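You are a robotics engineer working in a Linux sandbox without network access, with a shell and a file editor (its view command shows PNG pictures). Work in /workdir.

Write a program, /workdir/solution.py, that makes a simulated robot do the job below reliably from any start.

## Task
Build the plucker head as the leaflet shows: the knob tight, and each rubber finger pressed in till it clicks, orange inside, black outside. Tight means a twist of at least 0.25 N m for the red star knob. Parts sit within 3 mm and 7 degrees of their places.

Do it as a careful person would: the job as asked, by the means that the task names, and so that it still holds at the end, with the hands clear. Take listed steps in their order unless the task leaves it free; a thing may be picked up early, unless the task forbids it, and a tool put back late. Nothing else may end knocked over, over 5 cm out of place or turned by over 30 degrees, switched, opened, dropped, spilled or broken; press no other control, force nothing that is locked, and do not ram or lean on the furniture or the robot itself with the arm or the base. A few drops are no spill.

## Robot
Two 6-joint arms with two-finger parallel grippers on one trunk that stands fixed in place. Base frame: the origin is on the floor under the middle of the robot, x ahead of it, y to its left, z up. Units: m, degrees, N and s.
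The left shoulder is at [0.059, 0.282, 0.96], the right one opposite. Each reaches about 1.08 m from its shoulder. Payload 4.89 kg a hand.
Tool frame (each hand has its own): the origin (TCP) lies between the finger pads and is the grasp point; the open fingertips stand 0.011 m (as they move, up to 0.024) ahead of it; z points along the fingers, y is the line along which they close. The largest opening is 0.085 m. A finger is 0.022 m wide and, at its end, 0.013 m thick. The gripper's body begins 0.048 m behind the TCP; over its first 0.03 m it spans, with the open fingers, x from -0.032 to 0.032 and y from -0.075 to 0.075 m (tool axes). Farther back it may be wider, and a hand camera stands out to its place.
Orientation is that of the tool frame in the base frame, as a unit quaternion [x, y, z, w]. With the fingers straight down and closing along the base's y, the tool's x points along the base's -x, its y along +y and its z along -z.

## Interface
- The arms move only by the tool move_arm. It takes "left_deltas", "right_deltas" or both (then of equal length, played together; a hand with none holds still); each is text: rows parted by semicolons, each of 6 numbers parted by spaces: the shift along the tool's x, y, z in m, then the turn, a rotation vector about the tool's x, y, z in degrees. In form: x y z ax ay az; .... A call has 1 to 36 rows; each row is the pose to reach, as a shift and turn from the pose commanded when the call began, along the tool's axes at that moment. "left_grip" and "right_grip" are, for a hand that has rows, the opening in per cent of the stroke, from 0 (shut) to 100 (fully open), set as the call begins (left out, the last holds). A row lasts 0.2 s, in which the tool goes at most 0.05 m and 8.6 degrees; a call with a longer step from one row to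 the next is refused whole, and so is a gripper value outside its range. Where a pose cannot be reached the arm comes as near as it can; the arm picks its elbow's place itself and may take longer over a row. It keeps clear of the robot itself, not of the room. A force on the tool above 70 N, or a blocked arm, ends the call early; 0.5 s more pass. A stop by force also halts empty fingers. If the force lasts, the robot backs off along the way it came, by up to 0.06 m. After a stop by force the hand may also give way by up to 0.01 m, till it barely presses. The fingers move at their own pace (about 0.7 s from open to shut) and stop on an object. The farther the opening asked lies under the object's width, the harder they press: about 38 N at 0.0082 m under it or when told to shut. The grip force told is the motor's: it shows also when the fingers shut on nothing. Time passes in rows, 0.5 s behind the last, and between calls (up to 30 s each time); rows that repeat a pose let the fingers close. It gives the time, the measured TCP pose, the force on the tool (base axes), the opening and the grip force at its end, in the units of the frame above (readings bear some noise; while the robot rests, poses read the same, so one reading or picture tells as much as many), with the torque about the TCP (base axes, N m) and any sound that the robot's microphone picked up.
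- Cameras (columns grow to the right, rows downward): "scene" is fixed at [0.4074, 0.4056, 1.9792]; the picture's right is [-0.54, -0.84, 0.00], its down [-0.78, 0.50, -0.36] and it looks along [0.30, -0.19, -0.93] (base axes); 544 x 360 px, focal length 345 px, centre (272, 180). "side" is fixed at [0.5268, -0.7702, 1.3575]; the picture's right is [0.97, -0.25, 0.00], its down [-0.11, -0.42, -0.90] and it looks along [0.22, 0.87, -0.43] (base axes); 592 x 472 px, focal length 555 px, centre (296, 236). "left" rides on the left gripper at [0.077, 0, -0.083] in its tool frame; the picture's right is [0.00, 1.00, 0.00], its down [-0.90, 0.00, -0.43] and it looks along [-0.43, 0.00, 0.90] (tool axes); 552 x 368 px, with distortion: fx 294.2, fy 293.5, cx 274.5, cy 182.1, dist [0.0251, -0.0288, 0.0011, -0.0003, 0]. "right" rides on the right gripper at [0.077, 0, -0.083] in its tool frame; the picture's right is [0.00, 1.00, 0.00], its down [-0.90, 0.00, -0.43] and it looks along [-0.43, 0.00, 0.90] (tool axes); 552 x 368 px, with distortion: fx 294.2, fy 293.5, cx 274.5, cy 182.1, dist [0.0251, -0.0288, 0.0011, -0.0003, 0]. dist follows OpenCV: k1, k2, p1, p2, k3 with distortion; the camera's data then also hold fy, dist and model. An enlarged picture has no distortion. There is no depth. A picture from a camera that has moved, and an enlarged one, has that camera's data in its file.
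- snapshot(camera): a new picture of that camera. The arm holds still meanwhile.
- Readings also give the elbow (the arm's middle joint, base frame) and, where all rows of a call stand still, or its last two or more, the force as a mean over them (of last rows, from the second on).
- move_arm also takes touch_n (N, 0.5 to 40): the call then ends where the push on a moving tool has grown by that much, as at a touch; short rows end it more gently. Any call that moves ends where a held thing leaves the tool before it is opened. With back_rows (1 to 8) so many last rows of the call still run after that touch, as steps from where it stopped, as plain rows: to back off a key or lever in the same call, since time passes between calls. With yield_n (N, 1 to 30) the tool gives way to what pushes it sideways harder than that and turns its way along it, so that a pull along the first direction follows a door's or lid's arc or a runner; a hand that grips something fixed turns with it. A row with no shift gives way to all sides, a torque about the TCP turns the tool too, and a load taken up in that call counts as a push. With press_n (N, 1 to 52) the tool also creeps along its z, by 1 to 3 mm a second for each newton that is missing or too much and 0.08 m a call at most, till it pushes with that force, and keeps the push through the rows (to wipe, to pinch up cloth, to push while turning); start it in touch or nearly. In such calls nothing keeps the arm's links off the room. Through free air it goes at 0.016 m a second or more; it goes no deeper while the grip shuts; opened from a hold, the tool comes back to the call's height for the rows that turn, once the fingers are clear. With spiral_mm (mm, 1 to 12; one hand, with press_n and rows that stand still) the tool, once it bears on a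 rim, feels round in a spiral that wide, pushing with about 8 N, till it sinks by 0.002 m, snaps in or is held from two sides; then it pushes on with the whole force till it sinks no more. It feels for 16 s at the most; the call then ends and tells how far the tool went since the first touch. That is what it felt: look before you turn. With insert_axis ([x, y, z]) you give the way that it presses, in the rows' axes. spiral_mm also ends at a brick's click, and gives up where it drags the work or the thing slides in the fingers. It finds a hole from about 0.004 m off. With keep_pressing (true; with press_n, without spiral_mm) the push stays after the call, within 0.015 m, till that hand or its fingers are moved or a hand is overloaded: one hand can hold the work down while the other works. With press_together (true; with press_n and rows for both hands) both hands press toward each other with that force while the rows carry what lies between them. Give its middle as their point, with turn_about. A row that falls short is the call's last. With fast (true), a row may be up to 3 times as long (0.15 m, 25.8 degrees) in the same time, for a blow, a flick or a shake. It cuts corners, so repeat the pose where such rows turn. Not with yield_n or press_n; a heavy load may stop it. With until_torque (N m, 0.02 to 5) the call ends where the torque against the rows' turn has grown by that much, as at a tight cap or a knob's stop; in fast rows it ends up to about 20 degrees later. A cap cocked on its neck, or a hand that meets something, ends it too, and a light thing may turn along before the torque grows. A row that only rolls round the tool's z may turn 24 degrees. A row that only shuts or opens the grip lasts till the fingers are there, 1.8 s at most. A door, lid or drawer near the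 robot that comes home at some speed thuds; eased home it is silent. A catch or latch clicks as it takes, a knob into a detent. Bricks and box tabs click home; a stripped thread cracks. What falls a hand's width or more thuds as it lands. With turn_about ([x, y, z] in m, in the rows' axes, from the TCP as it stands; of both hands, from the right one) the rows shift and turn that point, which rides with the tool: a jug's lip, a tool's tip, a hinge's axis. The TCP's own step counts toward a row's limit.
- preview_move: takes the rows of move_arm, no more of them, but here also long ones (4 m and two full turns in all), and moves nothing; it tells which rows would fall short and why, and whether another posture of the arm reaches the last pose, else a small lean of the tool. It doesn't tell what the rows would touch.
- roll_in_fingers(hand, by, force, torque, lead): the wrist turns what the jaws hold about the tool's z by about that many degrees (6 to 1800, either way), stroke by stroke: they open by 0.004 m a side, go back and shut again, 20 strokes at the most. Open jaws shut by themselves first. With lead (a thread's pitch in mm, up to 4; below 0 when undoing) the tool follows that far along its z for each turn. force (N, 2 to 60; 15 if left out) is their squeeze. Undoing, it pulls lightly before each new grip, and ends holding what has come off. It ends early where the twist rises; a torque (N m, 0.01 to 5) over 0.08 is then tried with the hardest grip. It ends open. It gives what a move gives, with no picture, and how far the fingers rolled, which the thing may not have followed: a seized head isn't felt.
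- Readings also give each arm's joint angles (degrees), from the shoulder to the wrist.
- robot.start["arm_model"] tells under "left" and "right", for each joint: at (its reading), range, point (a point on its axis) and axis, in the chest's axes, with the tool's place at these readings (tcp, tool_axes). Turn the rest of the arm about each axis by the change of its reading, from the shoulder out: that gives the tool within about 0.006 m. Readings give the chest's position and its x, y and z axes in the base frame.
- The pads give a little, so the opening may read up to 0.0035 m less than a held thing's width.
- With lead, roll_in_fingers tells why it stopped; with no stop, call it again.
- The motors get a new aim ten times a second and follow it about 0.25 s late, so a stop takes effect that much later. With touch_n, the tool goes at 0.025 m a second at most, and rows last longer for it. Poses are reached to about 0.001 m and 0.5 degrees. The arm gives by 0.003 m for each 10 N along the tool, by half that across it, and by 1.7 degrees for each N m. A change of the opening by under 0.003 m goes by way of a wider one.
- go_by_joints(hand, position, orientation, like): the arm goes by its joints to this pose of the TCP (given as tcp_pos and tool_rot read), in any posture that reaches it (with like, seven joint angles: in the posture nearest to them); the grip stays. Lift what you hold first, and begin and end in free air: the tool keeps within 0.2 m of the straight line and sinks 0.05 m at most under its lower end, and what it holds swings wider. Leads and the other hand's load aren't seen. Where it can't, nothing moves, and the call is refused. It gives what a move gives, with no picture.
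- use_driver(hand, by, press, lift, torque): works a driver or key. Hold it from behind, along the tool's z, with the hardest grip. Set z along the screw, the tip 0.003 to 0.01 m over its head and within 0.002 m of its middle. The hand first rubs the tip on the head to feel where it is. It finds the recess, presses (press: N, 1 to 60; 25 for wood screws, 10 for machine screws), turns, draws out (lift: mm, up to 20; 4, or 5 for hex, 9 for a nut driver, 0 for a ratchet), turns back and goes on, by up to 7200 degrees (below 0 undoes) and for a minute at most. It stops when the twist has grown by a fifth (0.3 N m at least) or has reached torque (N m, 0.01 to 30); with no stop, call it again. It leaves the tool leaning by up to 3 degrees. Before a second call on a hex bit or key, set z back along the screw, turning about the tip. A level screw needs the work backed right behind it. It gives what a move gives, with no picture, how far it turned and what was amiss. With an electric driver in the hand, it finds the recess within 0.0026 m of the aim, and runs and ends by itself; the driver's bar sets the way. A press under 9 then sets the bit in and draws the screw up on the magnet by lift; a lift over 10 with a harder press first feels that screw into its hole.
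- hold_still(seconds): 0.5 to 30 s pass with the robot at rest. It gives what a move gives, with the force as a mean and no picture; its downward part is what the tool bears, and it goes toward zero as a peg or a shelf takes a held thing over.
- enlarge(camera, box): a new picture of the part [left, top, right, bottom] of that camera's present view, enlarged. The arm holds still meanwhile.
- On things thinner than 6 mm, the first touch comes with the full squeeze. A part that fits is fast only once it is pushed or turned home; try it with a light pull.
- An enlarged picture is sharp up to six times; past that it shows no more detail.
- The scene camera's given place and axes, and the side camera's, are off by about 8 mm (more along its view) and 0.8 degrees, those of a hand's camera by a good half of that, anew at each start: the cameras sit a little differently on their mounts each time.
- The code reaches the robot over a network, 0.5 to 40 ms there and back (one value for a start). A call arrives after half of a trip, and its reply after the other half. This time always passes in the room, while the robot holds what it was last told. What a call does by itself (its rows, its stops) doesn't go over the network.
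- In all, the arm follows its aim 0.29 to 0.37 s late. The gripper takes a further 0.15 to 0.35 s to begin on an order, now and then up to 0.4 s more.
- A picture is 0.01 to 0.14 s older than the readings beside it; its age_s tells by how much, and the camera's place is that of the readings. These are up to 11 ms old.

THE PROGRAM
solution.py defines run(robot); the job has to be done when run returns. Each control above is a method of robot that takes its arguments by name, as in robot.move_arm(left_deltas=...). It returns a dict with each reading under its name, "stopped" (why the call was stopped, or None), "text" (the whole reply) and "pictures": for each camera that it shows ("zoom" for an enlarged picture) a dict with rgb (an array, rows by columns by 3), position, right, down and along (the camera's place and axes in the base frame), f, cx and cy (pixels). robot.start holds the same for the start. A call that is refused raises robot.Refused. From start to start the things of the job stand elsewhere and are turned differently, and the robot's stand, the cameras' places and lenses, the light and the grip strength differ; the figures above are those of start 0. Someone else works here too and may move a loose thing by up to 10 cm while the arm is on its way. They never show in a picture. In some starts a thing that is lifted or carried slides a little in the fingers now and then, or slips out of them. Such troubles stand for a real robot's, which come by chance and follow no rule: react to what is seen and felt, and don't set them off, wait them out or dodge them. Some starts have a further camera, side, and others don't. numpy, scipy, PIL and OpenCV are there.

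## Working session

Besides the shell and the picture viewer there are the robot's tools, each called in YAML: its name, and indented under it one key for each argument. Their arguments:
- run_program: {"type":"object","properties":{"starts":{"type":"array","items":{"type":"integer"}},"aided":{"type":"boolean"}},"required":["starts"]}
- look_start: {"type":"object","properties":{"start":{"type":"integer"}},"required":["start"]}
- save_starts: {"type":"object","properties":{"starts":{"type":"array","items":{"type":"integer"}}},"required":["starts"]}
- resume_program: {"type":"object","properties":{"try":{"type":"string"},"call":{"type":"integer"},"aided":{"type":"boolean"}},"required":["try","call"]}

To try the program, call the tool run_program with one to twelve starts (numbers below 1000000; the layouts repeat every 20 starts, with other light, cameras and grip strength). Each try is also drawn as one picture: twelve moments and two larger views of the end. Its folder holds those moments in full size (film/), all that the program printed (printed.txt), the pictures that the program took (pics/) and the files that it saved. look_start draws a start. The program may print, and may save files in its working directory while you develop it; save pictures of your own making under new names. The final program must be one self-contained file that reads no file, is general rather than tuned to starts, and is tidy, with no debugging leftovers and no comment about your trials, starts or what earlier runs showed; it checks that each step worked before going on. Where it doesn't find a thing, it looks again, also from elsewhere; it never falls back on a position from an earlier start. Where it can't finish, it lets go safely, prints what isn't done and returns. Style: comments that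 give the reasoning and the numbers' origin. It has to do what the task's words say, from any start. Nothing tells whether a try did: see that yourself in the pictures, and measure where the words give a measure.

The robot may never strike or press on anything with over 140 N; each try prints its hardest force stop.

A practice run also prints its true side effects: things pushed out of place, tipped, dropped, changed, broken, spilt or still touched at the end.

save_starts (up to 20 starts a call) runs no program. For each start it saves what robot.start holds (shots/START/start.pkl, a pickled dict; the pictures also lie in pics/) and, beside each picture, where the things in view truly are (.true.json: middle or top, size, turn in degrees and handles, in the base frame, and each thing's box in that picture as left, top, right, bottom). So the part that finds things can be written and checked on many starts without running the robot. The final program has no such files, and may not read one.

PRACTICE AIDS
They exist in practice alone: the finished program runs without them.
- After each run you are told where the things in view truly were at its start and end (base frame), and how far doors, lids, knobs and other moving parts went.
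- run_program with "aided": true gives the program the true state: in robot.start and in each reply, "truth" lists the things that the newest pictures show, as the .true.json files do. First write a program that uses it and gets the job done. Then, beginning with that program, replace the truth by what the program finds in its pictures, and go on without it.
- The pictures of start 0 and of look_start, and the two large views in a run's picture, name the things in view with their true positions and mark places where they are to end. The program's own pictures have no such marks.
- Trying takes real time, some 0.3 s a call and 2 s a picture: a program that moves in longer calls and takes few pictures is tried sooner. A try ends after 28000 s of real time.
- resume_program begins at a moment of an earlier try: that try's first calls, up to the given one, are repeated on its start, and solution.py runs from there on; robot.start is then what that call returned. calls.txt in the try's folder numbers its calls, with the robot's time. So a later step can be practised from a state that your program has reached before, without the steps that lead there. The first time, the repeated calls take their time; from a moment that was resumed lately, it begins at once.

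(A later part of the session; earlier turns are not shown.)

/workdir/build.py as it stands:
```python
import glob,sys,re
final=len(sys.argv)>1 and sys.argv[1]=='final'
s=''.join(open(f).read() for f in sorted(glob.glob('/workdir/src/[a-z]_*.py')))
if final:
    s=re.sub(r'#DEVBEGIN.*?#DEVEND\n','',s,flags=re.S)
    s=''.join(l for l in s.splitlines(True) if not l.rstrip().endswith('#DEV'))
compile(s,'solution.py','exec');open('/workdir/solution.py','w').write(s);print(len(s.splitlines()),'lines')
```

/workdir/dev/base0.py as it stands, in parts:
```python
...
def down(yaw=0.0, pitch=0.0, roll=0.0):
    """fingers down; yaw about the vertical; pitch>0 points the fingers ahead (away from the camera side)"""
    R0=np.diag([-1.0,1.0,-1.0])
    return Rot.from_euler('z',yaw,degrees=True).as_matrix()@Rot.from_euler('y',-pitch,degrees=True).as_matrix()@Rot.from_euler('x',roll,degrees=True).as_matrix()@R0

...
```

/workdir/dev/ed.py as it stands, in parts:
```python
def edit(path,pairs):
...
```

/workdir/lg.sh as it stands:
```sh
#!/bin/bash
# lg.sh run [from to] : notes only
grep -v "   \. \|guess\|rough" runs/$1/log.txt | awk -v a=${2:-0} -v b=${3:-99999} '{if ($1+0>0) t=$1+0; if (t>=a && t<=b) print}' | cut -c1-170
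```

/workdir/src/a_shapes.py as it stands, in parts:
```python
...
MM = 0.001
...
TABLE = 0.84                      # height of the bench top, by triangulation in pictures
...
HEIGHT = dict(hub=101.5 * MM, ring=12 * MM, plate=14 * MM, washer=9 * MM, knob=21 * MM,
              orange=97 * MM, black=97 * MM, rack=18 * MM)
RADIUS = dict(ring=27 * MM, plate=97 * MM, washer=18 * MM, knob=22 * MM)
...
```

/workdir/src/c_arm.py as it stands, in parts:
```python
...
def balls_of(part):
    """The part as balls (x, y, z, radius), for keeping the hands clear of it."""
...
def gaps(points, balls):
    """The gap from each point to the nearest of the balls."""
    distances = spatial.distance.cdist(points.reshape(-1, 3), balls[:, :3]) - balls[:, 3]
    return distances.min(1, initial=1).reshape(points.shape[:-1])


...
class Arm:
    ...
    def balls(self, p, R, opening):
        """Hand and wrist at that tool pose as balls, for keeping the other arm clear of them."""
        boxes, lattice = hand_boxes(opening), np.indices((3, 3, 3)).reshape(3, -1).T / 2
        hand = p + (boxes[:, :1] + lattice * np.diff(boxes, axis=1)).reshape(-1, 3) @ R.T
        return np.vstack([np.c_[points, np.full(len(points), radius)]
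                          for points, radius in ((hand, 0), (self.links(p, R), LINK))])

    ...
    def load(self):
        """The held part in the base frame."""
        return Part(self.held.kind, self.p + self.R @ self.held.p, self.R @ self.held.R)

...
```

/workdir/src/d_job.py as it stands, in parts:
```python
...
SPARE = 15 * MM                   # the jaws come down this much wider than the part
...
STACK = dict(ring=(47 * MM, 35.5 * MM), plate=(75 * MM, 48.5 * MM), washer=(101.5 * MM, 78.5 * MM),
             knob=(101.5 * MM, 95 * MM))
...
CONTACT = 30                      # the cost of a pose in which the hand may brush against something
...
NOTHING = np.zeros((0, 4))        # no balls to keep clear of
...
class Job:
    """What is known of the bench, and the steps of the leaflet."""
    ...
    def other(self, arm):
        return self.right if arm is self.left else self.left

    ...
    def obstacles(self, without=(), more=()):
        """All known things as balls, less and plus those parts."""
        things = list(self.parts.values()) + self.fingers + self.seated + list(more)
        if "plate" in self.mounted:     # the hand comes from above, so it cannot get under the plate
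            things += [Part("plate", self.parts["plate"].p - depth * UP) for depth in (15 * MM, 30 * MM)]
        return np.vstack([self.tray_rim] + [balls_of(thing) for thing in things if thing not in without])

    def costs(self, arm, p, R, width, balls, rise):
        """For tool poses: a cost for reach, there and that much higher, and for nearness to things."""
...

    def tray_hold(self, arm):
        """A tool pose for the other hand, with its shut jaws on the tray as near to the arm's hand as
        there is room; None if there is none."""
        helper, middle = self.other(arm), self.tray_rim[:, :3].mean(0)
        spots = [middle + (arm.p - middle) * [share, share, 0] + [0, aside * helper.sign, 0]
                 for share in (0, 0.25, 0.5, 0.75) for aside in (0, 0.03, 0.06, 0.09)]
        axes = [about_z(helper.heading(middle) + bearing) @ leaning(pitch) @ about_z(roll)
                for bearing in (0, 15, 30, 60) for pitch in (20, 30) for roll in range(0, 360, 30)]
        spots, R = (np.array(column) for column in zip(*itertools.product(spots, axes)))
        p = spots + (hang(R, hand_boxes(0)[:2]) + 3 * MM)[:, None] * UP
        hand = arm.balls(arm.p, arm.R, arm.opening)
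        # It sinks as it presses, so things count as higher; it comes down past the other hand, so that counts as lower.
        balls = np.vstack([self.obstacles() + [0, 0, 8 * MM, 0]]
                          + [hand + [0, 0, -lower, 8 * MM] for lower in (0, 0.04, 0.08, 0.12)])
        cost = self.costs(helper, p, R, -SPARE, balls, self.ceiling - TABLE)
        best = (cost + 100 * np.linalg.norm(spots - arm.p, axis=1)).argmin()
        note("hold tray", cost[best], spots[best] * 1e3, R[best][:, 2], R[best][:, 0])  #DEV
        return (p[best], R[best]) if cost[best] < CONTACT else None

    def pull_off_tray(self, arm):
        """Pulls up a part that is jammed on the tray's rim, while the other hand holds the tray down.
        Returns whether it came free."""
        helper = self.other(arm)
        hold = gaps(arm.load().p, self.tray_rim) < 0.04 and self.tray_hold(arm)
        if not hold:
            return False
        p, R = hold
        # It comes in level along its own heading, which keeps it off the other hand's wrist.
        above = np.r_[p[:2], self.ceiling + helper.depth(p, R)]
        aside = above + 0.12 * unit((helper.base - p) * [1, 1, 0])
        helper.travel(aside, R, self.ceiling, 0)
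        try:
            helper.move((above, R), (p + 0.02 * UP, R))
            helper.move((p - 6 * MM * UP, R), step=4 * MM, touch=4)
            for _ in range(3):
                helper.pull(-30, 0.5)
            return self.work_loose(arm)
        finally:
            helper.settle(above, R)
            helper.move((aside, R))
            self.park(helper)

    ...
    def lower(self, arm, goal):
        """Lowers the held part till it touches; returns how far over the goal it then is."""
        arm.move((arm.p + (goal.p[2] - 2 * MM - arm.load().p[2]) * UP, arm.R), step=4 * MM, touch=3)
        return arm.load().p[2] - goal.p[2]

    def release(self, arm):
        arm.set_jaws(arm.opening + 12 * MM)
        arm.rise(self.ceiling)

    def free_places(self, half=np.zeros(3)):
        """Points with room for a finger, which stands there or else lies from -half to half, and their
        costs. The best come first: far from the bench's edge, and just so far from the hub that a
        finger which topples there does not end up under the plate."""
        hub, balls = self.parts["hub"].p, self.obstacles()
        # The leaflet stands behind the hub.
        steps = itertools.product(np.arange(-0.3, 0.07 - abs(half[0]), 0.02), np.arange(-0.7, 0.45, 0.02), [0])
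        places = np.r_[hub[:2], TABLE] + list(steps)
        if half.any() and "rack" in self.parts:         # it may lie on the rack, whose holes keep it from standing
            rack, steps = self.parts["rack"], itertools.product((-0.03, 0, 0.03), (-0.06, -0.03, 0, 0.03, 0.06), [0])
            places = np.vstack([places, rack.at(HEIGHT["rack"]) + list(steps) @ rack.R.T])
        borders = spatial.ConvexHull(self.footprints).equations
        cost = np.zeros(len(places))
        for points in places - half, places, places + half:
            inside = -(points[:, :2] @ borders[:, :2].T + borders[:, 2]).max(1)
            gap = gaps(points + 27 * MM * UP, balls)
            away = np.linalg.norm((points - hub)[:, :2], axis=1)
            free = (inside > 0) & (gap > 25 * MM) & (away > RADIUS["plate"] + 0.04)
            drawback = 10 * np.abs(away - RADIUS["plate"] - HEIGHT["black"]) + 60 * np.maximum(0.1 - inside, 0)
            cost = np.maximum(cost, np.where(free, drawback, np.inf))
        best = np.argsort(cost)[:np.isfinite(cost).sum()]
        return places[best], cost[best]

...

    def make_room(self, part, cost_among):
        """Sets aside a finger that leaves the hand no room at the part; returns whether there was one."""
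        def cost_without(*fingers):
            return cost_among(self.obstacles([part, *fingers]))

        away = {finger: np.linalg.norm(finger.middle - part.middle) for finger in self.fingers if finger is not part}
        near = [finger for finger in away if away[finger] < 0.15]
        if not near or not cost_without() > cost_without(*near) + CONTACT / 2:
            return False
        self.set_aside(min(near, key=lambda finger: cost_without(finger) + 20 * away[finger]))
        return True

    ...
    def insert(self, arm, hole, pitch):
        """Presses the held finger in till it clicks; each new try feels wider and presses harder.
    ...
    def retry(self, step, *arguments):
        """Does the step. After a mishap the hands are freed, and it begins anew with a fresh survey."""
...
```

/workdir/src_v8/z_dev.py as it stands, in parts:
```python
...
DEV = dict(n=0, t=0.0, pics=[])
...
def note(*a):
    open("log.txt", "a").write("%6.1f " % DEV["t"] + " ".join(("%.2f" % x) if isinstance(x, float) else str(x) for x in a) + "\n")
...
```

run_program:
  starts: [357,348,359,352,353,354,355,356,358,341]
  aided: true

```text
start 357: the program ran to its end; ended at 933 s after 437 calls; force stops 0; side effects: none; picture: runs/056_start357/film.png
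truly, at the start (base frame, m): plucker hub middle [0.905, 0.212, 0.891], turned 110.0 degrees; blue seal ring middle [0.791, 0.559, 0.85], turned -91.0 degrees; white finger plate middle [0.933, 0.47, 0.859], turned -71.0 degrees; brass washer middle [0.863, 0.682, 0.844], turned -155.0 degrees; red star knob middle [0.768, 0.411, 0.855], turned -104.0 degrees; black rubber finger middle [0.8, -0.03, 0.894], turned -90.0 degrees; black rubber finger middle [0.739, -0.018, 0.888], turned -160.0 degrees; black rubber finger middle [0.785, 0.041, 0.888], turned -7.0 degrees; black rubber finger middle [0.875, 0.04, 0.888], turned -179.0 degrees; black rubber finger middle [0.912, -0.294, 0.889], turned -170.0 degrees; black rubber finger middle [0.742, -0.085, 0.888], turned -52.0 degrees; black rubber finger middle [0.922, 0.061, 0.888], turned -98.0 degrees; black rubber finger middle [0.808, -0.288, 0.888], turned -145.0 degrees; orange rubber finger middle [0.725, -0.147, 0.888], turned 173.0 degrees; orange rubber finger middle [0.739, -0.285, 0.888], turned 58.0 degrees; orange rubber finger middle [0.725, -0.199, 0.888], turned -146.0 degrees
truly, at the end (base frame, m): plucker hub middle [0.905, 0.212, 0.891], turned 110.0 degrees; blue seal ring middle [0.905, 0.213, 0.882], turned -121.0 degrees; white finger plate middle [0.905, 0.213, 0.903], turned -70.0 degrees; brass washer middle [0.906, 0.212, 0.923], turned 153.0 degrees; red star knob middle [0.905, 0.212, 0.938], turned 163.0 degrees; black rubber finger middle [0.909, 0.29, 0.939], turned -22.0 degrees; black rubber finger middle [0.902, 0.136, 0.939], turned -114.0 degrees; black rubber finger middle [0.828, 0.216, 0.939], turned 0.0 degrees; black rubber finger middle [0.982, 0.209, 0.939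], turned 166.0 degrees; black rubber finger middle [0.853, 0.27, 0.939], turned -132.0 degrees; black rubber finger middle [0.957, 0.156, 0.939], turned -37.0 degrees; black rubber finger middle [0.962, 0.265, 0.939], turned 172.0 degrees; black rubber finger middle [0.848, 0.161, 0.939], turned -100.0 degrees; orange rubber finger middle [0.89, 0.256, 0.939], turned -165.0 degrees; orange rubber finger middle [0.949, 0.228, 0.939], turned 88.0 degrees; orange rubber finger middle [0.921, 0.17, 0.939], turned -109.0 degrees
The plucker head is built.

start 348: the program ran to its end; ended at 1014 s after 435 calls; force stops 0; side effects: none; picture: runs/056_start348/film.png
truly, at the start (base frame, m): plucker hub middle [0.795, 0.002, 0.891], turned 0.0 degrees; blue seal ring middle [0.687, 0.41, 0.85], turned -90.0 degrees; white finger plate middle [0.832, 0.325, 0.859], turned -70.0 degrees; brass washer middle [0.626, 0.292, 0.844], turned 61.0 degrees; red star knob middle [0.661, 0.129, 0.85], turned 170.0 degrees; black rubber finger middle [0.744, -0.115, 0.888], turned -173.0 degrees; black rubber finger middle [0.68, -0.116, 0.888], turned -132.0 degrees; black rubber finger middle [0.639, -0.254, 0.888], turned -57.0 degrees; black rubber finger middle [0.762, -0.24, 0.894], turned -90.0 degrees; black rubber finger middle [0.847, -0.425, 0.888], turned 146.0 degrees; black rubber finger middle [0.824, -0.18, 0.894], turned -90.0 degrees; black rubber finger middle [0.701, -0.18, 0.894], turned 41.0 degrees; black rubber finger middle [0.791, -0.418, 0.888], turned 114.0 degrees; orange rubber finger middle [0.641, 0.027, 0.888], turned -101.0 degrees; orange rubber finger middle [0.856, -0.112, 0.888], turned 0.0 degrees; orange rubber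 finger middle [0.788, -0.478, 0.888], turned -154.0 degrees
truly, at the end (base frame, m): plucker hub middle [0.795, 0.001, 0.891], turned 0.0 degrees; blue seal ring middle [0.796, 0.001, 0.882], turned -151.0 degrees; white finger plate middle [0.795, 0.001, 0.903], turned -90.0 degrees; brass washer middle [0.795, 0.001, 0.923], turned 39.0 degrees; red star knob middle [0.795, 0.001, 0.938], turned 123.0 degrees; black rubber finger middle [0.867, 0.03, 0.939], turned -145.0 degrees; black rubber finger middle [0.766, 0.073, 0.939], turned -109.0 degrees; black rubber finger middle [0.866, -0.029, 0.939], turned -72.0 degrees; black rubber finger middle [0.765, -0.07, 0.939], turned -75.0 degrees; black rubber finger middle [0.724, 0.031, 0.939], turned 140.0 degrees; black rubber finger middle [0.825, 0.072, 0.939], turned -67.0 degrees; black rubber finger middle [0.824, -0.07, 0.939], turned 10.0 degrees; black rubber finger middle [0.724, -0.028, 0.939], turned 137.0 degrees; orange rubber finger middle [0.796, 0.047, 0.939], turned -94.0 degrees; orange rubber finger middle [0.841, 0.001, 0.939], turned 37.0 degrees; orange rubber finger middle [0.749, 0.002, 0.939], turned -117.0 degrees
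The plucker head is built.

start 359: the program ran to its end; ended at 670 s after 364 calls; force stops 0; side effects: none; picture: runs/056_start359/film.png
truly, at the start (base frame, m): plucker hub middle [0.747, 0.02, 0.891], turned -90.0 degrees; blue seal ring middle [0.704, 0.521, 0.846], turned -148.0 degrees; white finger plate middle [0.832, 0.325, 0.859], turned -70.0 degrees; brass washer middle [0.648, 0.341, 0.849], turned -150.0 degrees; red star knob middle [0.63, 0.193, 0.853], turned 70.0 degrees; black rubber finger middle [0.751, -0.118, 0.888], turned 155.0 degrees; black rubber finger middle [0.624, -0.231, 0.888], turned 53.0 degrees; black rubber finger middle [0.625, -0.334, 0.888], turned -1.0 degrees; black rubber finger middle [0.67, -0.09, 0.888], turned 101.0 degrees; black rubber finger middle [0.825, -0.36, 0.894], turned 139.0 degrees; black rubber finger middle [0.816, -0.092, 0.888], turned 99.0 degrees; black rubber finger middle [0.857, 0.013, 0.888], turned 93.0 degrees; black rubber finger middle [0.824, -0.3, 0.894], turned -90.0 degrees; orange rubber finger middle [0.642, -0.158, 0.888], turned -80.0 degrees; orange rubber finger middle [0.634, -0.035, 0.888], turned 104.0 degrees; orange rubber finger middle [0.845, -0.476, 0.888], turned -43.0 degrees
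truly, at the end (base frame, m): plucker hub middle [0.747, 0.02, 0.891], turned -90.0 degrees; blue seal ring middle [0.747, 0.02, 0.882], turned 167.0 degrees; white finger plate middle [0.747, 0.019, 0.904], turned -90.0 degrees; brass washer middle [0.654, 0.343, 0.85], turned -150.0 degrees; red star knob middle [0.634, 0.195, 0.853], turned 75.0 degrees; black rubber finger middle [0.751, -0.118, 0.888], turned 155.0 degrees; black rubber finger middle [0.624, -0.231, 0.888], turned 53.0 degrees; black rubber finger middle [0.625, -0.334, 0.888], turned -1.0 degrees; black rubber finger middle [0.67, -0.09, 0.888], turned 101.0 degrees; black rubber finger middle [0.825, -0.36, 0.894], turned 139.0 degrees; black rubber finger middle [0.816, -0.092, 0.888], turned 99.0 degrees; black rubber finger middle [0.753, 0.221, 0.892], turned 100.0 degrees; black rubber finger middle [0.824, -0.3, 0.894], turned -90.0 degrees; orange rubber finger middle [0.642, -0.158, 0.888], turned -80.0 degrees; orange rubber finger middle [0.634, -0.035, 0.888], turned 104.0 degrees; orange rubber finger middle [0.845, -0.476, 0.888], turned -43.0 degrees
something came up with the washer part
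something came up with the washer part
something came up with the washer part
something came up with the washer part
something came up with the washer part
something came up with the washer part
something came up with the washer part
something came up with the washer part
Giving up after 8 tries. Not done: washer, knob, 4 orange finger(s), 8 black finger(s)

start 352: the program ran to its end; ended at 1204 s after 565 calls; force stops 0; side effects: none; picture: runs/056_start352/film.png
truly, at the start (base frame, m): plucker hub middle [0.758, 0.092, 0.891], turned -103.0 degrees; blue seal ring middle [0.689, 0.456, 0.85], turned -90.0 degrees; white finger plate middle [0.834, 0.371, 0.859], turned -70.0 degrees; brass washer middle [0.696, 0.553, 0.844], turned -56.0 degrees; red star knob middle [0.669, 0.31, 0.855], turned -14.0 degrees; black rubber finger middle [0.7, -0.13, 0.894], turned -90.0 degrees; black rubber finger middle [0.645, -0.05, 0.888], turned -137.0 degrees; black rubber finger middle [0.643, -0.317, 0.888], turned 132.0 degrees; black rubber finger middle [0.644, -0.125, 0.888], turned -107.0 degrees; black rubber finger middle [0.783, -0.448, 0.888], turned 154.0 degrees; black rubber finger middle [0.785, -0.048, 0.888], turned -17.0 degrees; black rubber finger middle [0.621, -0.258, 0.888], turned 2.0 degrees; black rubber finger middle [0.91, -0.184, 0.855], turned 91.0 degrees; orange rubber finger middle [0.698, -0.066, 0.888], turned 117.0 degrees; orange rubber finger middle [0.625, 0.065, 0.888], turned 105.0 degrees; orange rubber finger middle [0.802, -0.387, 0.888], turned -19.0 degrees
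truly, at the end (base frame, m): plucker hub middle [0.758, 0.092, 0.891], turned -103.0 degrees; blue seal ring middle [0.758, 0.091, 0.882], turned -150.0 degrees; white finger plate middle [0.758, 0.092, 0.903], turned -103.0 degrees; brass washer middle [0.757, 0.092, 0.923], turned -108.0 degrees; red star knob middle [0.758, 0.092, 0.938], turned -70.0 degrees; black rubber finger middle [0.695, 0.137, 0.939], turned -90.0 degrees; black rubber finger middle [0.745, 0.168, 0.939], turned -127.0 degrees; black rubber finger middle [0.682, 0.079, 0.939], turned 162.0 degrees; black rubber finger middle [0.771, 0.016, 0.939], turned -107.0 degrees; black rubber finger middle [0.834, 0.105, 0.939], turned -161.0 degrees; black rubber finger middle [0.714, 0.03, 0.939], turned 10.0 degrees; black rubber finger middle [0.821, 0.048, 0.939], turned -9.0 degrees; black rubber finger middle [0.803, 0.155, 0.939], turned 170.0 degrees; orange rubber finger middle [0.803, 0.082, 0.939], turned 132.0 degrees; orange rubber finger middle [0.768, 0.137, 0.939], turned 114.0 degrees; orange rubber finger middle [0.748, 0.048, 0.939], turned 12.0 degrees
the black finger slides in the jaws
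the black finger slides in the jaws
The plucker head is built.

start 353: the program ran to its end; ended at 1001 s after 435 calls; force stops 0; side effects: none; picture: runs/056_start353/film.png
truly, at the start (base frame, m): plucker hub middle [0.819, 0.093, 0.891], turned 81.0 degrees; blue seal ring middle [0.725, 0.489, 0.85], turned -92.0 degrees; white finger plate middle [0.867, 0.399, 0.859], turned -72.0 degrees; brass washer middle [0.719, 0.404, 0.848], turned -92.0 degrees; red star knob middle [0.676, 0.199, 0.85], turned 82.0 degrees; black rubber finger middle [0.672, -0.265, 0.888], turned 3.0 degrees; black rubber finger middle [0.679, -0.206, 0.888], turned 120.0 degrees; black rubber finger middle [0.945, -0.129, 0.882], turned 41.0 degrees; black rubber finger middle [0.765, -0.389, 0.888], turned 129.0 degrees; black rubber finger middle [0.726, -0.062, 0.888], turned 20.0 degrees; black rubber finger middle [0.674, -0.039, 0.888], turned 166.0 degrees; black rubber finger middle [0.812, -0.034, 0.888], turned 160.0 degrees; black rubber finger middle [0.874, -0.25, 0.894], turned -90.0 degrees; orange rubber finger middle [0.689, 0.089, 0.888], turned -68.0 degrees; orange rubber finger middle [0.703, -0.389, 0.888], turned 172.0 degrees; orange rubber finger middle [0.675, -0.137, 0.888], turned 66.0 degrees
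truly, at the end (base frame, m): plucker hub middle [0.819, 0.093, 0.891], turned 81.0 degrees; blue seal ring middle [0.819, 0.093, 0.882], turned -150.0 degrees; white finger plate middle [0.819, 0.094, 0.903], turned -99.0 degrees; brass washer middle [0.819, 0.093, 0.923], turned -115.0 degrees; red star knob middle [0.819, 0.093, 0.938], turned 44.0 degrees; black rubber finger middle [0.884, 0.053, 0.939], turned 3.0 degrees; black rubber finger middle [0.837, 0.019, 0.939], turned 113.0 degrees; black rubber finger middle [0.801, 0.169, 0.939], turned 15.0 degrees; black rubber finger middle [0.744, 0.076, 0.939], turned 167.0 degrees; black rubber finger middle [0.859, 0.159, 0.939], turned 66.0 degrees; black rubber finger middle [0.753, 0.134, 0.939], turned 174.0 degrees; black rubber finger middle [0.894, 0.112, 0.939], turned 163.0 degrees; black rubber finger middle [0.778, 0.028, 0.939], turned -63.0 degrees; orange rubber finger middle [0.826, 0.139, 0.939], turned -62.0 degrees; orange rubber finger middle [0.811, 0.049, 0.939], turned -150.0 degrees; orange rubber finger middle [0.864, 0.087, 0.939], turned 82.0 degrees
The plucker head is built.

start 354: the program ran to its end; ended at 970 s after 461 calls; force stops 0; side effects: none; picture: runs/056_start354/film.png
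truly, at the start (base frame, m): plucker hub middle [0.816, 0.154, 0.891], turned -77.0 degrees; blue seal ring middle [0.655, 0.239, 0.846], turned -90.0 degrees; white finger plate middle [0.832, 0.425, 0.859], turned -70.0 degrees; brass washer middle [0.684, 0.425, 0.848], turned -90.0 degrees; red star knob middle [0.687, 0.343, 0.854], turned -90.0 degrees; black rubber finger middle [0.763, -0.022, 0.888], turned -8.0 degrees; black rubber finger middle [0.639, -0.031, 0.888], turned 10.0 degrees; black rubber finger middle [0.7, -0.26, 0.894], turned -90.0 degrees; black rubber finger middle [0.667, 0.015, 0.888], turned 173.0 degrees; black rubber finger middle [0.647, -0.333, 0.888], turned -107.0 degrees; black rubber finger middle [0.627, -0.209, 0.888], turned 109.0 degrees; black rubber finger middle [0.91, -0.165, 0.855], turned -96.0 degrees; black rubber finger middle [0.829, 0.023, 0.888], turned -89.0 degrees; orange rubber finger middle [0.629, -0.284, 0.888], turned -70.0 degrees; orange rubber finger middle [0.676, 0.097, 0.888], turned 145.0 degrees; orange rubber finger middle [0.715, -0.33, 0.888], turned -141.0 degrees
truly, at the end (base frame, m): plucker hub middle [0.816, 0.154, 0.891], turned -77.0 degrees; blue seal ring middle [0.817, 0.154, 0.882], turned -128.0 degrees; white finger plate middle [0.816, 0.155, 0.903], turned -77.0 degrees; brass washer middle [0.817, 0.154, 0.923], turned -88.0 degrees; red star knob middle [0.816, 0.154, 0.938], turned -144.0 degrees; black rubber finger middle [0.86, 0.092, 0.939], turned -1.0 degrees; black rubber finger middle [0.772, 0.218, 0.939], turned 40.0 degrees; black rubber finger middle [0.879, 0.199, 0.939], turned 0.0 degrees; black rubber finger middle [0.829, 0.23, 0.939], turned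 -172.0 degrees; black rubber finger middle [0.753, 0.11, 0.939], turned -62.0 degrees; black rubber finger middle [0.892, 0.141, 0.939], turned 108.0 degrees; black rubber finger middle [0.74, 0.168, 0.939], turned 13.0 degrees; black rubber finger middle [0.803, 0.079, 0.939], turned -89.0 degrees; orange rubber finger middle [0.861, 0.165, 0.939], turned -48.0 degrees; orange rubber finger middle [0.806, 0.199, 0.939], turned 153.0 degrees; orange rubber finger middle [0.826, 0.11, 0.939], turned -111.0 degrees
the washer part left the left hand
The plucker head is built.

start 355: the program ran to its end; ended at 967 s after 445 calls; force stops 0; side effects: none; picture: runs/056_start355/film.png
truly, at the start (base frame, m): plucker hub middle [0.784, 0.104, 0.891], turned -118.0 degrees; blue seal ring middle [0.737, 0.46, 0.85], turned -90.0 degrees; white finger plate middle [0.882, 0.375, 0.859], turned -70.0 degrees; brass washer middle [0.677, 0.385, 0.844], turned -30.0 degrees; red star knob middle [0.737, 0.293, 0.854], turned -90.0 degrees; black rubber finger middle [0.75, -0.13, 0.894], turned -90.0 degrees; black rubber finger middle [0.678, -0.093, 0.888], turned 83.0 degrees; black rubber finger middle [0.692, -0.194, 0.888], turned -144.0 degrees; black rubber finger middle [0.759, -0.061, 0.888], turned -75.0 degrees; black rubber finger middle [0.897, -0.423, 0.851], turned 156.0 degrees; black rubber finger middle [0.874, -0.13, 0.894], turned -90.0 degrees; black rubber finger middle [0.827, -0.426, 0.851], turned -4.0 degrees; black rubber finger middle [0.75, -0.389, 0.888], turned 109.0 degrees; orange rubber finger middle [0.693, -0.343, 0.888], turned 2.0 degrees; orange rubber finger middle [0.895, -0.049, 0.888], turned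 -146.0 degrees; orange rubber finger middle [0.674, -0.253, 0.888], turned 67.0 degrees
truly, at the end (base frame, m): plucker hub middle [0.784, 0.104, 0.891], turned -118.0 degrees; blue seal ring middle [0.785, 0.105, 0.882], turned -142.0 degrees; white finger plate middle [0.785, 0.105, 0.903], turned -118.0 degrees; brass washer middle [0.785, 0.105, 0.923], turned -45.0 degrees; red star knob middle [0.784, 0.104, 0.938], turned -140.0 degrees; black rubber finger middle [0.862, 0.097, 0.939], turned -37.0 degrees; black rubber finger middle [0.777, 0.028, 0.939], turned 67.0 degrees; black rubber finger middle [0.834, 0.045, 0.939], turned -175.0 degrees; black rubber finger middle [0.844, 0.154, 0.939], turned -53.0 degrees; black rubber finger middle [0.792, 0.181, 0.939], turned -39.0 degrees; black rubber finger middle [0.708, 0.112, 0.939], turned -68.0 degrees; black rubber finger middle [0.736, 0.164, 0.939], turned 112.0 degrees; black rubber finger middle [0.725, 0.056, 0.939], turned 147.0 degrees; orange rubber finger middle [0.744, 0.126, 0.939], turned 54.0 degrees; orange rubber finger middle [0.825, 0.083, 0.939], turned -146.0 degrees; orange rubber finger middle [0.763, 0.064, 0.939], turned 90.0 degrees
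The plucker head is built.

start 356: the program ran to its end; ended at 974 s after 442 calls; force stops 0; side effects: none; picture: runs/056_start356/film.png
truly, at the start (base frame, m): plucker hub middle [0.84, 0.114, 0.891], turned -104.0 degrees; blue seal ring middle [0.787, 0.46, 0.85], turned -90.0 degrees; white finger plate middle [0.932, 0.375, 0.859], turned -70.0 degrees; brass washer middle [0.802, 0.578, 0.844], turned 2.0 degrees; red star knob middle [0.733, 0.276, 0.853], turned -121.0 degrees; black rubber finger middle [0.748, -0.365, 0.888], turned -32.0 degrees; black rubber finger middle [0.876, -0.387, 0.888], turned -172.0 degrees; black rubber finger middle [0.741, -0.033, 0.888], turned -82.0 degrees; black rubber finger middle [0.725, -0.141, 0.888], turned -36.0 degrees; black rubber finger middle [0.736, -0.289, 0.888], turned 42.0 degrees; black rubber finger middle [0.832, -0.033, 0.888], turned 107.0 degrees; black rubber finger middle [0.931, -0.026, 0.888], turned -89.0 degrees; black rubber finger middle [0.924, -0.25, 0.894], turned -90.0 degrees; orange rubber finger middle [0.743, -0.228, 0.888], turned 20.0 degrees; orange rubber finger middle [0.944, -0.406, 0.888], turned 15.0 degrees; orange rubber finger middle [0.801, -0.383, 0.888], turned 155.0 degrees
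truly, at the end (base frame, m): plucker hub middle [0.84, 0.114, 0.891], turned -104.0 degrees; blue seal ring middle [0.84, 0.115, 0.882], turned -143.0 degrees; white finger plate middle [0.84, 0.115, 0.903], turned -104.0 degrees; brass washer middle [0.84, 0.114, 0.923], turned -36.0 degrees; red star knob middle [0.84, 0.114, 0.938], turned -166.0 degrees; black rubber finger middle [0.794, 0.053, 0.939], turned 5.0 degrees; black rubber finger middle [0.763, 0.104, 0.939], turned -134.0 degrees; black rubber finger middle [0.828, 0.191, 0.939], turned -82.0 degrees; black rubber finger middle [0.886, 0.177, 0.939], turned 9.0 degrees; black rubber finger middle [0.778, 0.161, 0.939], turned 57.0 degrees; black rubber finger middle [0.901, 0.069, 0.939], turned 40.0 degrees; black rubber finger middle [0.916, 0.126, 0.939], turned -29.0 degrees; black rubber finger middle [0.851, 0.039, 0.939], turned -4.0 degrees; orange rubber finger middle [0.851, 0.16, 0.939], turned 43.0 degrees; orange rubber finger middle [0.828, 0.07, 0.939], turned 60.0 degrees; orange rubber finger middle [0.795, 0.126, 0.939], turned -160.0 degrees
The plucker head is built.

start 358: the program ran to its end; ended at 1092 s after 508 calls; force stops 0; side effects: none; picture: runs/056_start358/film.png
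truly, at the start (base frame, m): plucker hub middle [0.747, 0.07, 0.891], turned -90.0 degrees; blue seal ring middle [0.687, 0.46, 0.85], turned -90.0 degrees; white finger plate middle [0.832, 0.375, 0.859], turned -70.0 degrees; brass washer middle [0.627, 0.363, 0.844], turned 37.0 degrees; red star knob middle [0.728, 0.198, 0.85], turned -86.0 degrees; black rubber finger middle [0.638, -0.045, 0.888], turned 132.0 degrees; black rubber finger middle [0.63, -0.255, 0.888], turned 86.0 degrees; black rubber finger middle [0.873, -0.038, 0.851], turned 144.0 degrees; black rubber finger middle [0.763, -0.072, 0.888], turned -133.0 degrees; black rubber finger middle [0.629, -0.142, 0.888], turned 117.0 degrees; black rubber finger middle [0.629, 0.125, 0.888], turned -117.0 degrees; black rubber finger middle [0.829, -0.204, 0.894], turned -102.0 degrees; black rubber finger middle [0.757, -0.373, 0.888], turned 47.0 degrees; orange rubber finger middle [0.825, -0.044, 0.889], turned 44.0 degrees; orange rubber finger middle [0.849, -0.398, 0.888], turned 72.0 degrees; orange rubber finger middle [0.707, -0.364, 0.888], turned 2.0 degrees
truly, at the end (base frame, m): plucker hub middle [0.747, 0.07, 0.891], turned -90.0 degrees; blue seal ring middle [0.748, 0.07, 0.882], turned -60.0 degrees; white finger plate middle [0.747, 0.071, 0.903], turned -90.0 degrees; brass washer middle [0.748, 0.07, 0.923], turned 23.0 degrees; red star knob middle [0.747, 0.07, 0.938], turned -70.0 degrees; black rubber finger middle [0.818, 0.041, 0.939], turned 125.0 degrees; black rubber finger middle [0.676, 0.041, 0.939], turned 113.0 degrees; black rubber finger middle [0.717, 0.142, 0.939], turned 16.0 degrees; black rubber finger middle [0.818, 0.1, 0.939], turned -103.0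 degrees; black rubber finger middle [0.776, -0.001, 0.939], turned 132.0 degrees; black rubber finger middle [0.776, 0.142, 0.939], turned -94.0 degrees; black rubber finger middle [0.676, 0.1, 0.939], turned -124.0 degrees; black rubber finger middle [0.717, -0.001, 0.939], turned 62.0 degrees; orange rubber finger middle [0.747, 0.117, 0.939], turned 59.0 degrees; orange rubber finger middle [0.701, 0.071, 0.939], turned 109.0 degrees; orange rubber finger middle [0.747, 0.025, 0.939], turned 32.0 degrees
the black part left the right hand
The plucker head is built.

start 341: the program ran to its end; ended at 884 s after 407 calls; force stops 0; side effects: none; picture: runs/056_start341/film.png
truly, at the start (base frame, m): plucker hub middle [0.73, 0.073, 0.891], turned -93.0 degrees; blue seal ring middle [0.687, 0.46, 0.85], turned -90.0 degrees; white finger plate middle [0.832, 0.375, 0.859], turned -70.0 degrees; brass washer middle [0.628, 0.368, 0.844], turned -127.0 degrees; red star knob middle [0.653, 0.226, 0.853], turned -38.0 degrees; black rubber finger middle [0.858, -0.017, 0.888], turned 137.0 degrees; black rubber finger middle [0.637, -0.243, 0.888], turned -113.0 degrees; black rubber finger middle [0.642, -0.347, 0.888], turned -161.0 degrees; black rubber finger middle [0.785, -0.369, 0.888], turned -24.0 degrees; black rubber finger middle [0.762, -0.31, 0.894], turned -90.0 degrees; black rubber finger middle [0.632, -0.079, 0.888], turned 79.0 degrees; black rubber finger middle [0.824, -0.19, 0.894], turned -90.0 degrees; black rubber finger middle [0.709, -0.076, 0.888], turned 6.0 degrees; orange rubber finger middle [0.835, -0.386, 0.888], turned -86.0 degrees; orange rubber finger middle [0.772, -0.075, 0.888], turned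 -137.0 degrees; orange rubber finger middle [0.762, -0.25, 0.894], turned -90.0 degrees
truly, at the end (base frame, m): plucker hub middle [0.73, 0.073, 0.891], turned -93.0 degrees; blue seal ring middle [0.73, 0.073, 0.882], turned -143.0 degrees; white finger plate middle [0.73, 0.074, 0.903], turned -93.0 degrees; brass washer middle [0.73, 0.074, 0.923], turned -143.0 degrees; red star knob middle [0.73, 0.073, 0.938], turned -69.0 degrees; black rubber finger middle [0.803, 0.099, 0.939], turned 160.0 degrees; black rubber finger middle [0.799, 0.04, 0.939], turned -128.0 degrees; black rubber finger middle [0.697, 0.004, 0.939], turned -131.0 degrees; black rubber finger middle [0.661, 0.107, 0.939], turned -24.0 degrees; black rubber finger middle [0.657, 0.048, 0.939], turned -60.0 degrees; black rubber finger middle [0.764, 0.143, 0.939], turned 109.0 degrees; black rubber finger middle [0.756, 0.001, 0.939], turned -112.0 degrees; black rubber finger middle [0.705, 0.147, 0.939], turned 29.0 degrees; orange rubber finger middle [0.776, 0.071, 0.939], turned -56.0 degrees; orange rubber finger middle [0.728, 0.028, 0.939], turned -130.0 degrees; orange rubber finger middle [0.684, 0.076, 0.939], turned -60.0 degrees
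The plucker head is built.
```

```bash
cd /workdir && ./lg.sh 056_start359 | grep "washer\|MISHAP\|tray\|lifted\|J \|inspect knob" | cut -c1-150 | head -70
```

```text
  45.9 inspect washer [649.  342.3 845.1] tilt 1.8 yaw -0.2 0.88
  50.4 inspect knob [633.7 194.1 842.6] tilt 14.1 yaw 10.1 0.90
  50.4 tray [793.75 326.25   0.  ] [287.5 267.5] 90.00
  78.5 lifted [-0.25 -0.12 -0.1 ]
 109.5 lifted [ 0.01 -0.02 -0.34]
 136.0 lifted [-0.23 -0.03 -3.39]
 160.3 last look left washer [648.8 341.9 845.1] tilt 0.8 yaw -0.2 0.83 [-0.12 -0.39  0.01] cost 1.00
 168.3 lifted [-0.4   0.31 -3.45]
 169.3 hold tray 51.46 [684.51 247.01 844.5 ] [ 0.25  0.44 -0.87] [ 0.54 -0.8  -0.25]
 169.3 MISHAP something came up with the washer part
 196.2 inspect washer [649.5 342.  845.1] tilt 0.9 yaw -0.1 0.91
 200.6 inspect knob [633.9 194.3 843. ] tilt 13.9 yaw 10.5 0.88
 200.6 tray [793.75 326.25   0.  ] [287.5 267.5] 90.00
 231.7 last look left washer [649.6 342.  845.2] tilt 0.2 yaw -0.2 0.83 [0.12 0.02 0.04] cost 1.20
 238.5 lifted [ 0.07 -0.03 -3.31]
 239.6 hold tray 43.38 [721.32 243.87 844.5 ] [ 0.25  0.44 -0.87] [-0.97  0.05 -0.25]
 239.6 MISHAP something came up with the washer part
 266.6 inspect washer [650.4 341.9 844.8] tilt 1.7 yaw -0.0 0.91
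 270.9 inspect knob [634.3 194.3 842.9] tilt 13.7 yaw 11.1 0.89
 270.9 tray [795.   326.25   0.  ] [290.  267.5] 90.00
 295.5 last look left washer [650.  341.7 845.1] tilt 0.8 yaw -0.0 0.86 [-0.34 -0.23  0.3 ] cost 1.70
 302.9 lifted [-0.27 -0.56 -3.4 ]
 303.9 hold tray 60.87 [722.15 244.22 844.5 ] [ 0.25  0.43 -0.87] [ 0.87 -0.49  0.  ]
 303.9 MISHAP something came up with the washer part
 330.6 inspect washer [650.3 342.2 844.8] tilt 1.8 yaw -0.2 0.89
 334.9 inspect knob [634.6 194.6 842.9] tilt 13.6 yaw 12.0 0.87
 334.9 tray [795.   326.25   0.  ] [290.  267.5] 90.00
 363.1 last look left washer [650.  342.1 845. ] tilt 1.0 yaw -0.2 0.85 [-0.2  -0.08  0.18] cost 8.80
 370.1 lifted [-0.14 -0.03 -3.99]
 371.1 hold tray 51.82 [686.55 249.04 844.5 ] [ 0.25  0.43 -0.87] [ 0.54 -0.8  -0.25]
 371.1 MISHAP something came up with the washer part
 397.0 inspect washer [650.6 342.6 845.1] tilt 1.5 yaw -0.1 0.90
 401.5 inspect knob [635.6 194.9 842.2] tilt 14.4 yaw 13.6 0.89
 401.5 tray [795.   326.25   0.  ] [290.  267.5] 90.00
 434.4 last look left washer [650.5 342.8 845.5] tilt 0.7 yaw -0.1 0.88 [-0.07  0.18  0.35] cost 8.20
 442.2 lifted [-0.17 -0.27 -2.87]
 443.3 hold tray 45.07 [722.85 244.37 844.5 ] [ 0.25  0.43 -0.87] [-0.97  0.05 -0.25]
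 443.3 MISHAP something came up with the washer part
 470.2 inspect washer [651.7 344.  845.3] tilt 1.0 yaw -0.1 0.91
 474.7 inspect knob [635.6 195.5 842.8] tilt 13.8 yaw 14.8 0.87
 474.7 tray [796.25 327.5    0.  ] [287.5 270. ] 90.00
 507.6 last look left washer [651.7 344.1 845.3] tilt 0.3 yaw -0.1 0.83 [0.08 0.12 0.06] cost 9.30
 515.6 lifted [ 0.   -0.12 -3.48]
 516.6 hold tray 42.82 [723.83 245.15 844.5 ] [ 0.35  0.36 -0.87] [-0.92  0.3  -0.25]
 516.6 MISHAP something came up with the washer part
 542.8 inspect washer [652.7 343.6 844.6] tilt 1.9 yaw -0.2 0.90
 547.3 inspect knob [636.3 195.6 842.7] tilt 14.2 yaw 15.0 0.88
 547.3 tray [797.5 327.5   0. ] [290. 270.] 90.00
 582.4 last look left washer [652.5 343.6 845. ] tilt 1.2 yaw -0.2 0.85 [-0.13  0.03  0.36] cost 9.60
 589.2 lifted [-0.12 -0.29 -3.63]
 590.2 hold tray 66.12 [688.3  278.53 844.5 ] [ 0.25  0.43 -0.87] [-0.43 -0.75 -0.5 ]
 590.2 MISHAP something came up with the washer part
 617.0 inspect washer [653.5 343.2 844.6] tilt 1.9 yaw -0.3 0.88
 621.4 inspect knob [636.6 195.3 842.3] tilt 13.2 yaw 14.8 0.89
 621.4 tray [797.5 327.5   0. ] [290. 270.] 90.00
 654.2 last look left washer [653.3 343.3 845. ] tilt 0.9 yaw -0.3 0.83 [-0.1   0.17  0.39] cost 15.50
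 661.1 lifted [-0.22 -0.17 -3.19]
 662.2 hold tray 46.62 [726.  244.7 844.5] [ 0.25  0.43 -0.87] [-0.97  0.05 -0.25]
 662.2 MISHAP something came up with the washer part
```

```bash
cd /workdir && python3 - <<'EOF'
import sys
sys.path.insert(0,'dev')
from ed import edit
edit('src/d_job.py',[
('''    def tray_hold(self, arm):
        """A tool pose for the other hand, with its shut jaws on the tray as near to the arm's hand as
        there is room; None if there is none."""
        helper, middle = self.other(arm), self.tray_rim[:, :3].mean(0)
        spots = [middle + (arm.p - middle) * [share, share, 0] + [0, aside * helper.sign, 0]
''','''    def tray_hold(self, helper, part, balls):
        """The cost and the tool pose for shut jaws on the tray, as near to the part as the balls leave room."""
        middle = self.tray_rim[:, :3].mean(0)
        spots = [middle + (part.p - middle) * [share, share, 0] + [0, aside * helper.sign, 0]
'''),
(('''        hand = arm.balls(arm.p, arm.R, arm.opening)
''','''        # It comes in level along its own heading'''),
'''        raised = balls + [0, 0, 8 * MM, 0]              # the hand sinks as it presses
        cost = self.costs(helper, p, R, -SPARE, raised, self.ceiling - TABLE)
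        best = (cost + 100 * np.linalg.norm(spots - part.middle, axis=1)).argmin()
        note("hold tray", cost[best], spots[best] * 1e3, R[best][:, 2], R[best][:, 0])  #DEV
        return cost[best], p[best], R[best]

    def pull_off_tray(self, arm):
        """Pulls up a part that is jammed on the tray's rim, while the other hand holds the tray down.
        Returns whether it came free."""
        helper, part = self.other(arm), arm.load()
        if gaps(part.p, self.tray_rim) > 0.04:
            return False
        # The helper comes down past this hand, which therefore counts at several depths.
        hand = np.vstack([arm.balls(arm.p, arm.R, arm.opening) + [0, 0, -depth, 8 * MM]
                          for depth in (0.008, 0.048, 0.088, 0.128)])
        cost, p, R = self.tray_hold(helper, part, np.vstack([hand, self.obstacles()]))
        if cost > CONTACT:
            self.release(arm)
            self.parts[part.kind] = part
            self.make_room(part, lambda balls: self.tray_hold(helper, part, np.vstack([hand, balls]))[0], 0.3)
            return False
'''),
('''    def make_room(self, part, cost_among):
        """Sets aside a finger that leaves the hand no room at the part; returns whether there was one."""
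''','''    def make_room(self, part, cost_among, radius=0.15):
        """Sets aside a finger, within the radius, that leaves a hand no room at the part; returns
        whether there was one."""
'''),
('''if away[finger] < 0.15]''','''if away[finger] < radius]'''),
('''        costs. The best come first: far from the bench's edge, and just so far from the hub that a
        finger which topples there does not end up under the plate."""
''','''        costs. The best come first: far from the bench's edge and from the parts yet to be fetched, and
        just so far from the hub that a finger which topples there does not end up under the plate."""
'''),
('''        cost = np.zeros(len(places))
        for points in places - half''','''        waiting = [balls_of(self.parts[kind]) for kind in STACK if kind in self.parts and kind not in self.mounted]
        cost = np.zeros(len(places))
        for points in places - half'''),
('''            drawback = 10 * np.abs(away - RADIUS["plate"] - HEIGHT["black"]) + 60 * np.maximum(0.1 - inside, 0)
''','''            drawback = 10 * np.abs(away - RADIUS["plate"] - HEIGHT["black"]) + 60 * np.maximum(0.1 - inside, 0) \\
                + 20 * np.maximum(0.2 - gaps(points, np.vstack([NOTHING, *waiting])), 0)
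'''),
])
EOF
cat dev/ed.py; grep -n "def tray_hold" -A52 src/d_job.py | cut -c1-150
```

```text
def edit(path,pairs):
    s=open(path).read()
    for a,b in pairs:
        if isinstance(a,tuple):
            i=s.index(a[0]);j=s.index(a[1],i);s=s[:i]+b+s[j:]
        else:
            assert s.count(a)==1,(s.count(a),a);s=s.replace(a,b)
    open(path,'w').write(s)
403:    def tray_hold(self, helper, part, balls):
404-        """The cost and the tool pose for shut jaws on the tray, as near to the part as the balls leave room."""
405-        middle = self.tray_rim[:, :3].mean(0)
406-        spots = [middle + (part.p - middle) * [share, share, 0] + [0, aside * helper.sign, 0]
407-                 for share in (0, 0.25, 0.5, 0.75) for aside in (0, 0.03, 0.06, 0.09)]
408-        axes = [about_z(helper.heading(middle) + bearing) @ leaning(pitch) @ about_z(roll)
409-                for bearing in (0, 15, 30, 60) for pitch in (20, 30) for roll in range(0, 360, 30)]
410-        spots, R = (np.array(column) for column in zip(*itertools.product(spots, axes)))
411-        p = spots + (hang(R, hand_boxes(0)[:2]) + 3 * MM)[:, None] * UP
412-        raised = balls + [0, 0, 8 * MM, 0]              # the hand sinks as it presses
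413-        cost = self.costs(helper, p, R, -SPARE, raised, self.ceiling - TABLE)
414-        best = (cost + 100 * np.linalg.norm(spots - part.middle, axis=1)).argmin()
415-        note("hold tray", cost[best], spots[best] * 1e3, R[best][:, 2], R[best][:, 0])  #DEV
416-        return cost[best], p[best], R[best]
417-
418-    def pull_off_tray(self, arm):
419-        """Pulls up a part that is jammed on the tray's rim, while the other hand holds the tray down.
420-        Returns whether it came free."""
421-        helper, part = self.other(arm), arm.load()
422-        if gaps(part.p, self.tray_rim) > 0.04:
423-            return False
424-        # The helper comes down past this hand, which therefore counts at several depths.
425-        hand = np.vstack([arm.balls(arm.p, arm.R, arm.opening) + [0, 0, -depth, 8 * MM]
426-                          for depth in (0.008, 0.048, 0.088, 0.128)])
427-        cost, p, R = self.tray_hold(helper, part, np.vstack([hand, self.obstacles()]))
428-        if cost > CONTACT:
429-            self.release(arm)
430-            self.parts[part.kind] = part
431-            self.make_room(part, lambda balls: self.tray_hold(helper, part, np.vstack([hand, balls]))[0], 0.3)
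432-            return False
433-        # It comes in level along its own heading, which keeps it off the other hand's wrist.
434-        above = np.r_[p[:2], self.ceiling + helper.depth(p, R)]
435-        aside = above + 0.12 * unit((helper.base - p) * [1, 1, 0])
436-        helper.travel(aside, R, self.ceiling, 0)
437-        try:
438-            helper.move((above, R), (p + 0.02 * UP, R))
439-            helper.move((p - 6 * MM * UP, R), step=4 * MM, touch=4)
440-            for _ in range(3):
441-                helper.pull(-30, 0.5)
442-            return self.work_loose(arm)
443-        finally:
444-            helper.settle(above, R)
445-            helper.move((aside, R))
446-            self.park(helper)
447-
448-    def work_loose(self, arm):
449-        """Pulls steadily at a jammed part, which then creeps out; returns whether it came free."""
450-        part, (p, R) = arm.load(), arm.taken_at
451-        newtons = min(0.45 * arm.squeeze, 15)           # the pads slip at 0.55 of their squeeze
452-        for _ in range(50):
453-            before = arm.p[2]
454-            arm.pull(newtons, 15 if arm.bears_more() else 1)
455-            if not arm.bears_more() and arm.p[2] > p[2] + 12 * MM:
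```

```bash
cd /workdir && python3 - <<'EOF'
import sys
sys.path.insert(0,'dev')
from ed import edit
edit('src/d_job.py',[
('''    def tray_hold(self, helper, part, balls):
        """The cost and the tool pose for shut jaws on the tray, as near to the part as the balls leave room."""
''','''    def tray_hold(self, helper, part, hand, balls):
        """The cost and the tool pose for the helper's shut jaws on the tray, as near to the part as
        there is room between the other hand and the things, which are both given as balls."""
'''),
('''        raised = balls + [0, 0, 8 * MM, 0]              # the hand sinks as it presses
        cost = self.costs(helper, p, R, -SPARE, raised, self.ceiling - TABLE)
''','''        # It sinks as it presses, so things count as higher; it comes down past the other hand, so that counts as lower.
        balls = np.vstack([balls + [0, 0, 8 * MM, 0]]
                          + [hand + [0, 0, -lower, 8 * MM] for lower in (0, 0.04, 0.08, 0.12)])
        cost = self.costs(helper, p, R, -SPARE, balls, self.ceiling - TABLE)
'''),
(('''        helper, part = self.other(arm), arm.load()
        if gaps(part.p''','''        # It comes in level along'''),
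'''        helper, part, hand = self.other(arm), arm.load(), arm.balls(arm.p, arm.R, arm.opening)
        if gaps(part.p, self.tray_rim) > 0.04:
            return False
        cost, p, R = self.tray_hold(helper, part, hand, self.obstacles())
        if cost > CONTACT:              # the next try will find more room
            self.release(arm)
            self.parts[part.kind] = part
            self.make_room(part, lambda balls: self.tray_hold(helper, part, hand, balls)[0], 0.3)
            return False
'''),
])
EOF
cat > exp/block.py <<'EOF'


# ---- practice only: stop after the washer; at some starts, first stand a finger where it blocks the tray ----
import os
START = int(os.getcwd().split("start")[-1]) if "start" in os.getcwd() else 0
def build(self):
    for kind in ("ring", "plate", "washer"):
        self.retry(self.mount, kind)
Job.build = build
if START in (359, 379):
    _free = Job.free_places
    def free_places(self, half=np.zeros(3)):
        if not DEV.get("blocked"):
            DEV["blocked"] = True
            return np.array([[0.753, 0.221, TABLE]]), np.zeros(1)
        return _free(self, half)
    Job.free_places = free_places
EOF
python3 build.py && cat exp/block.py >> solution.py
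```

```text
1766 lines
```

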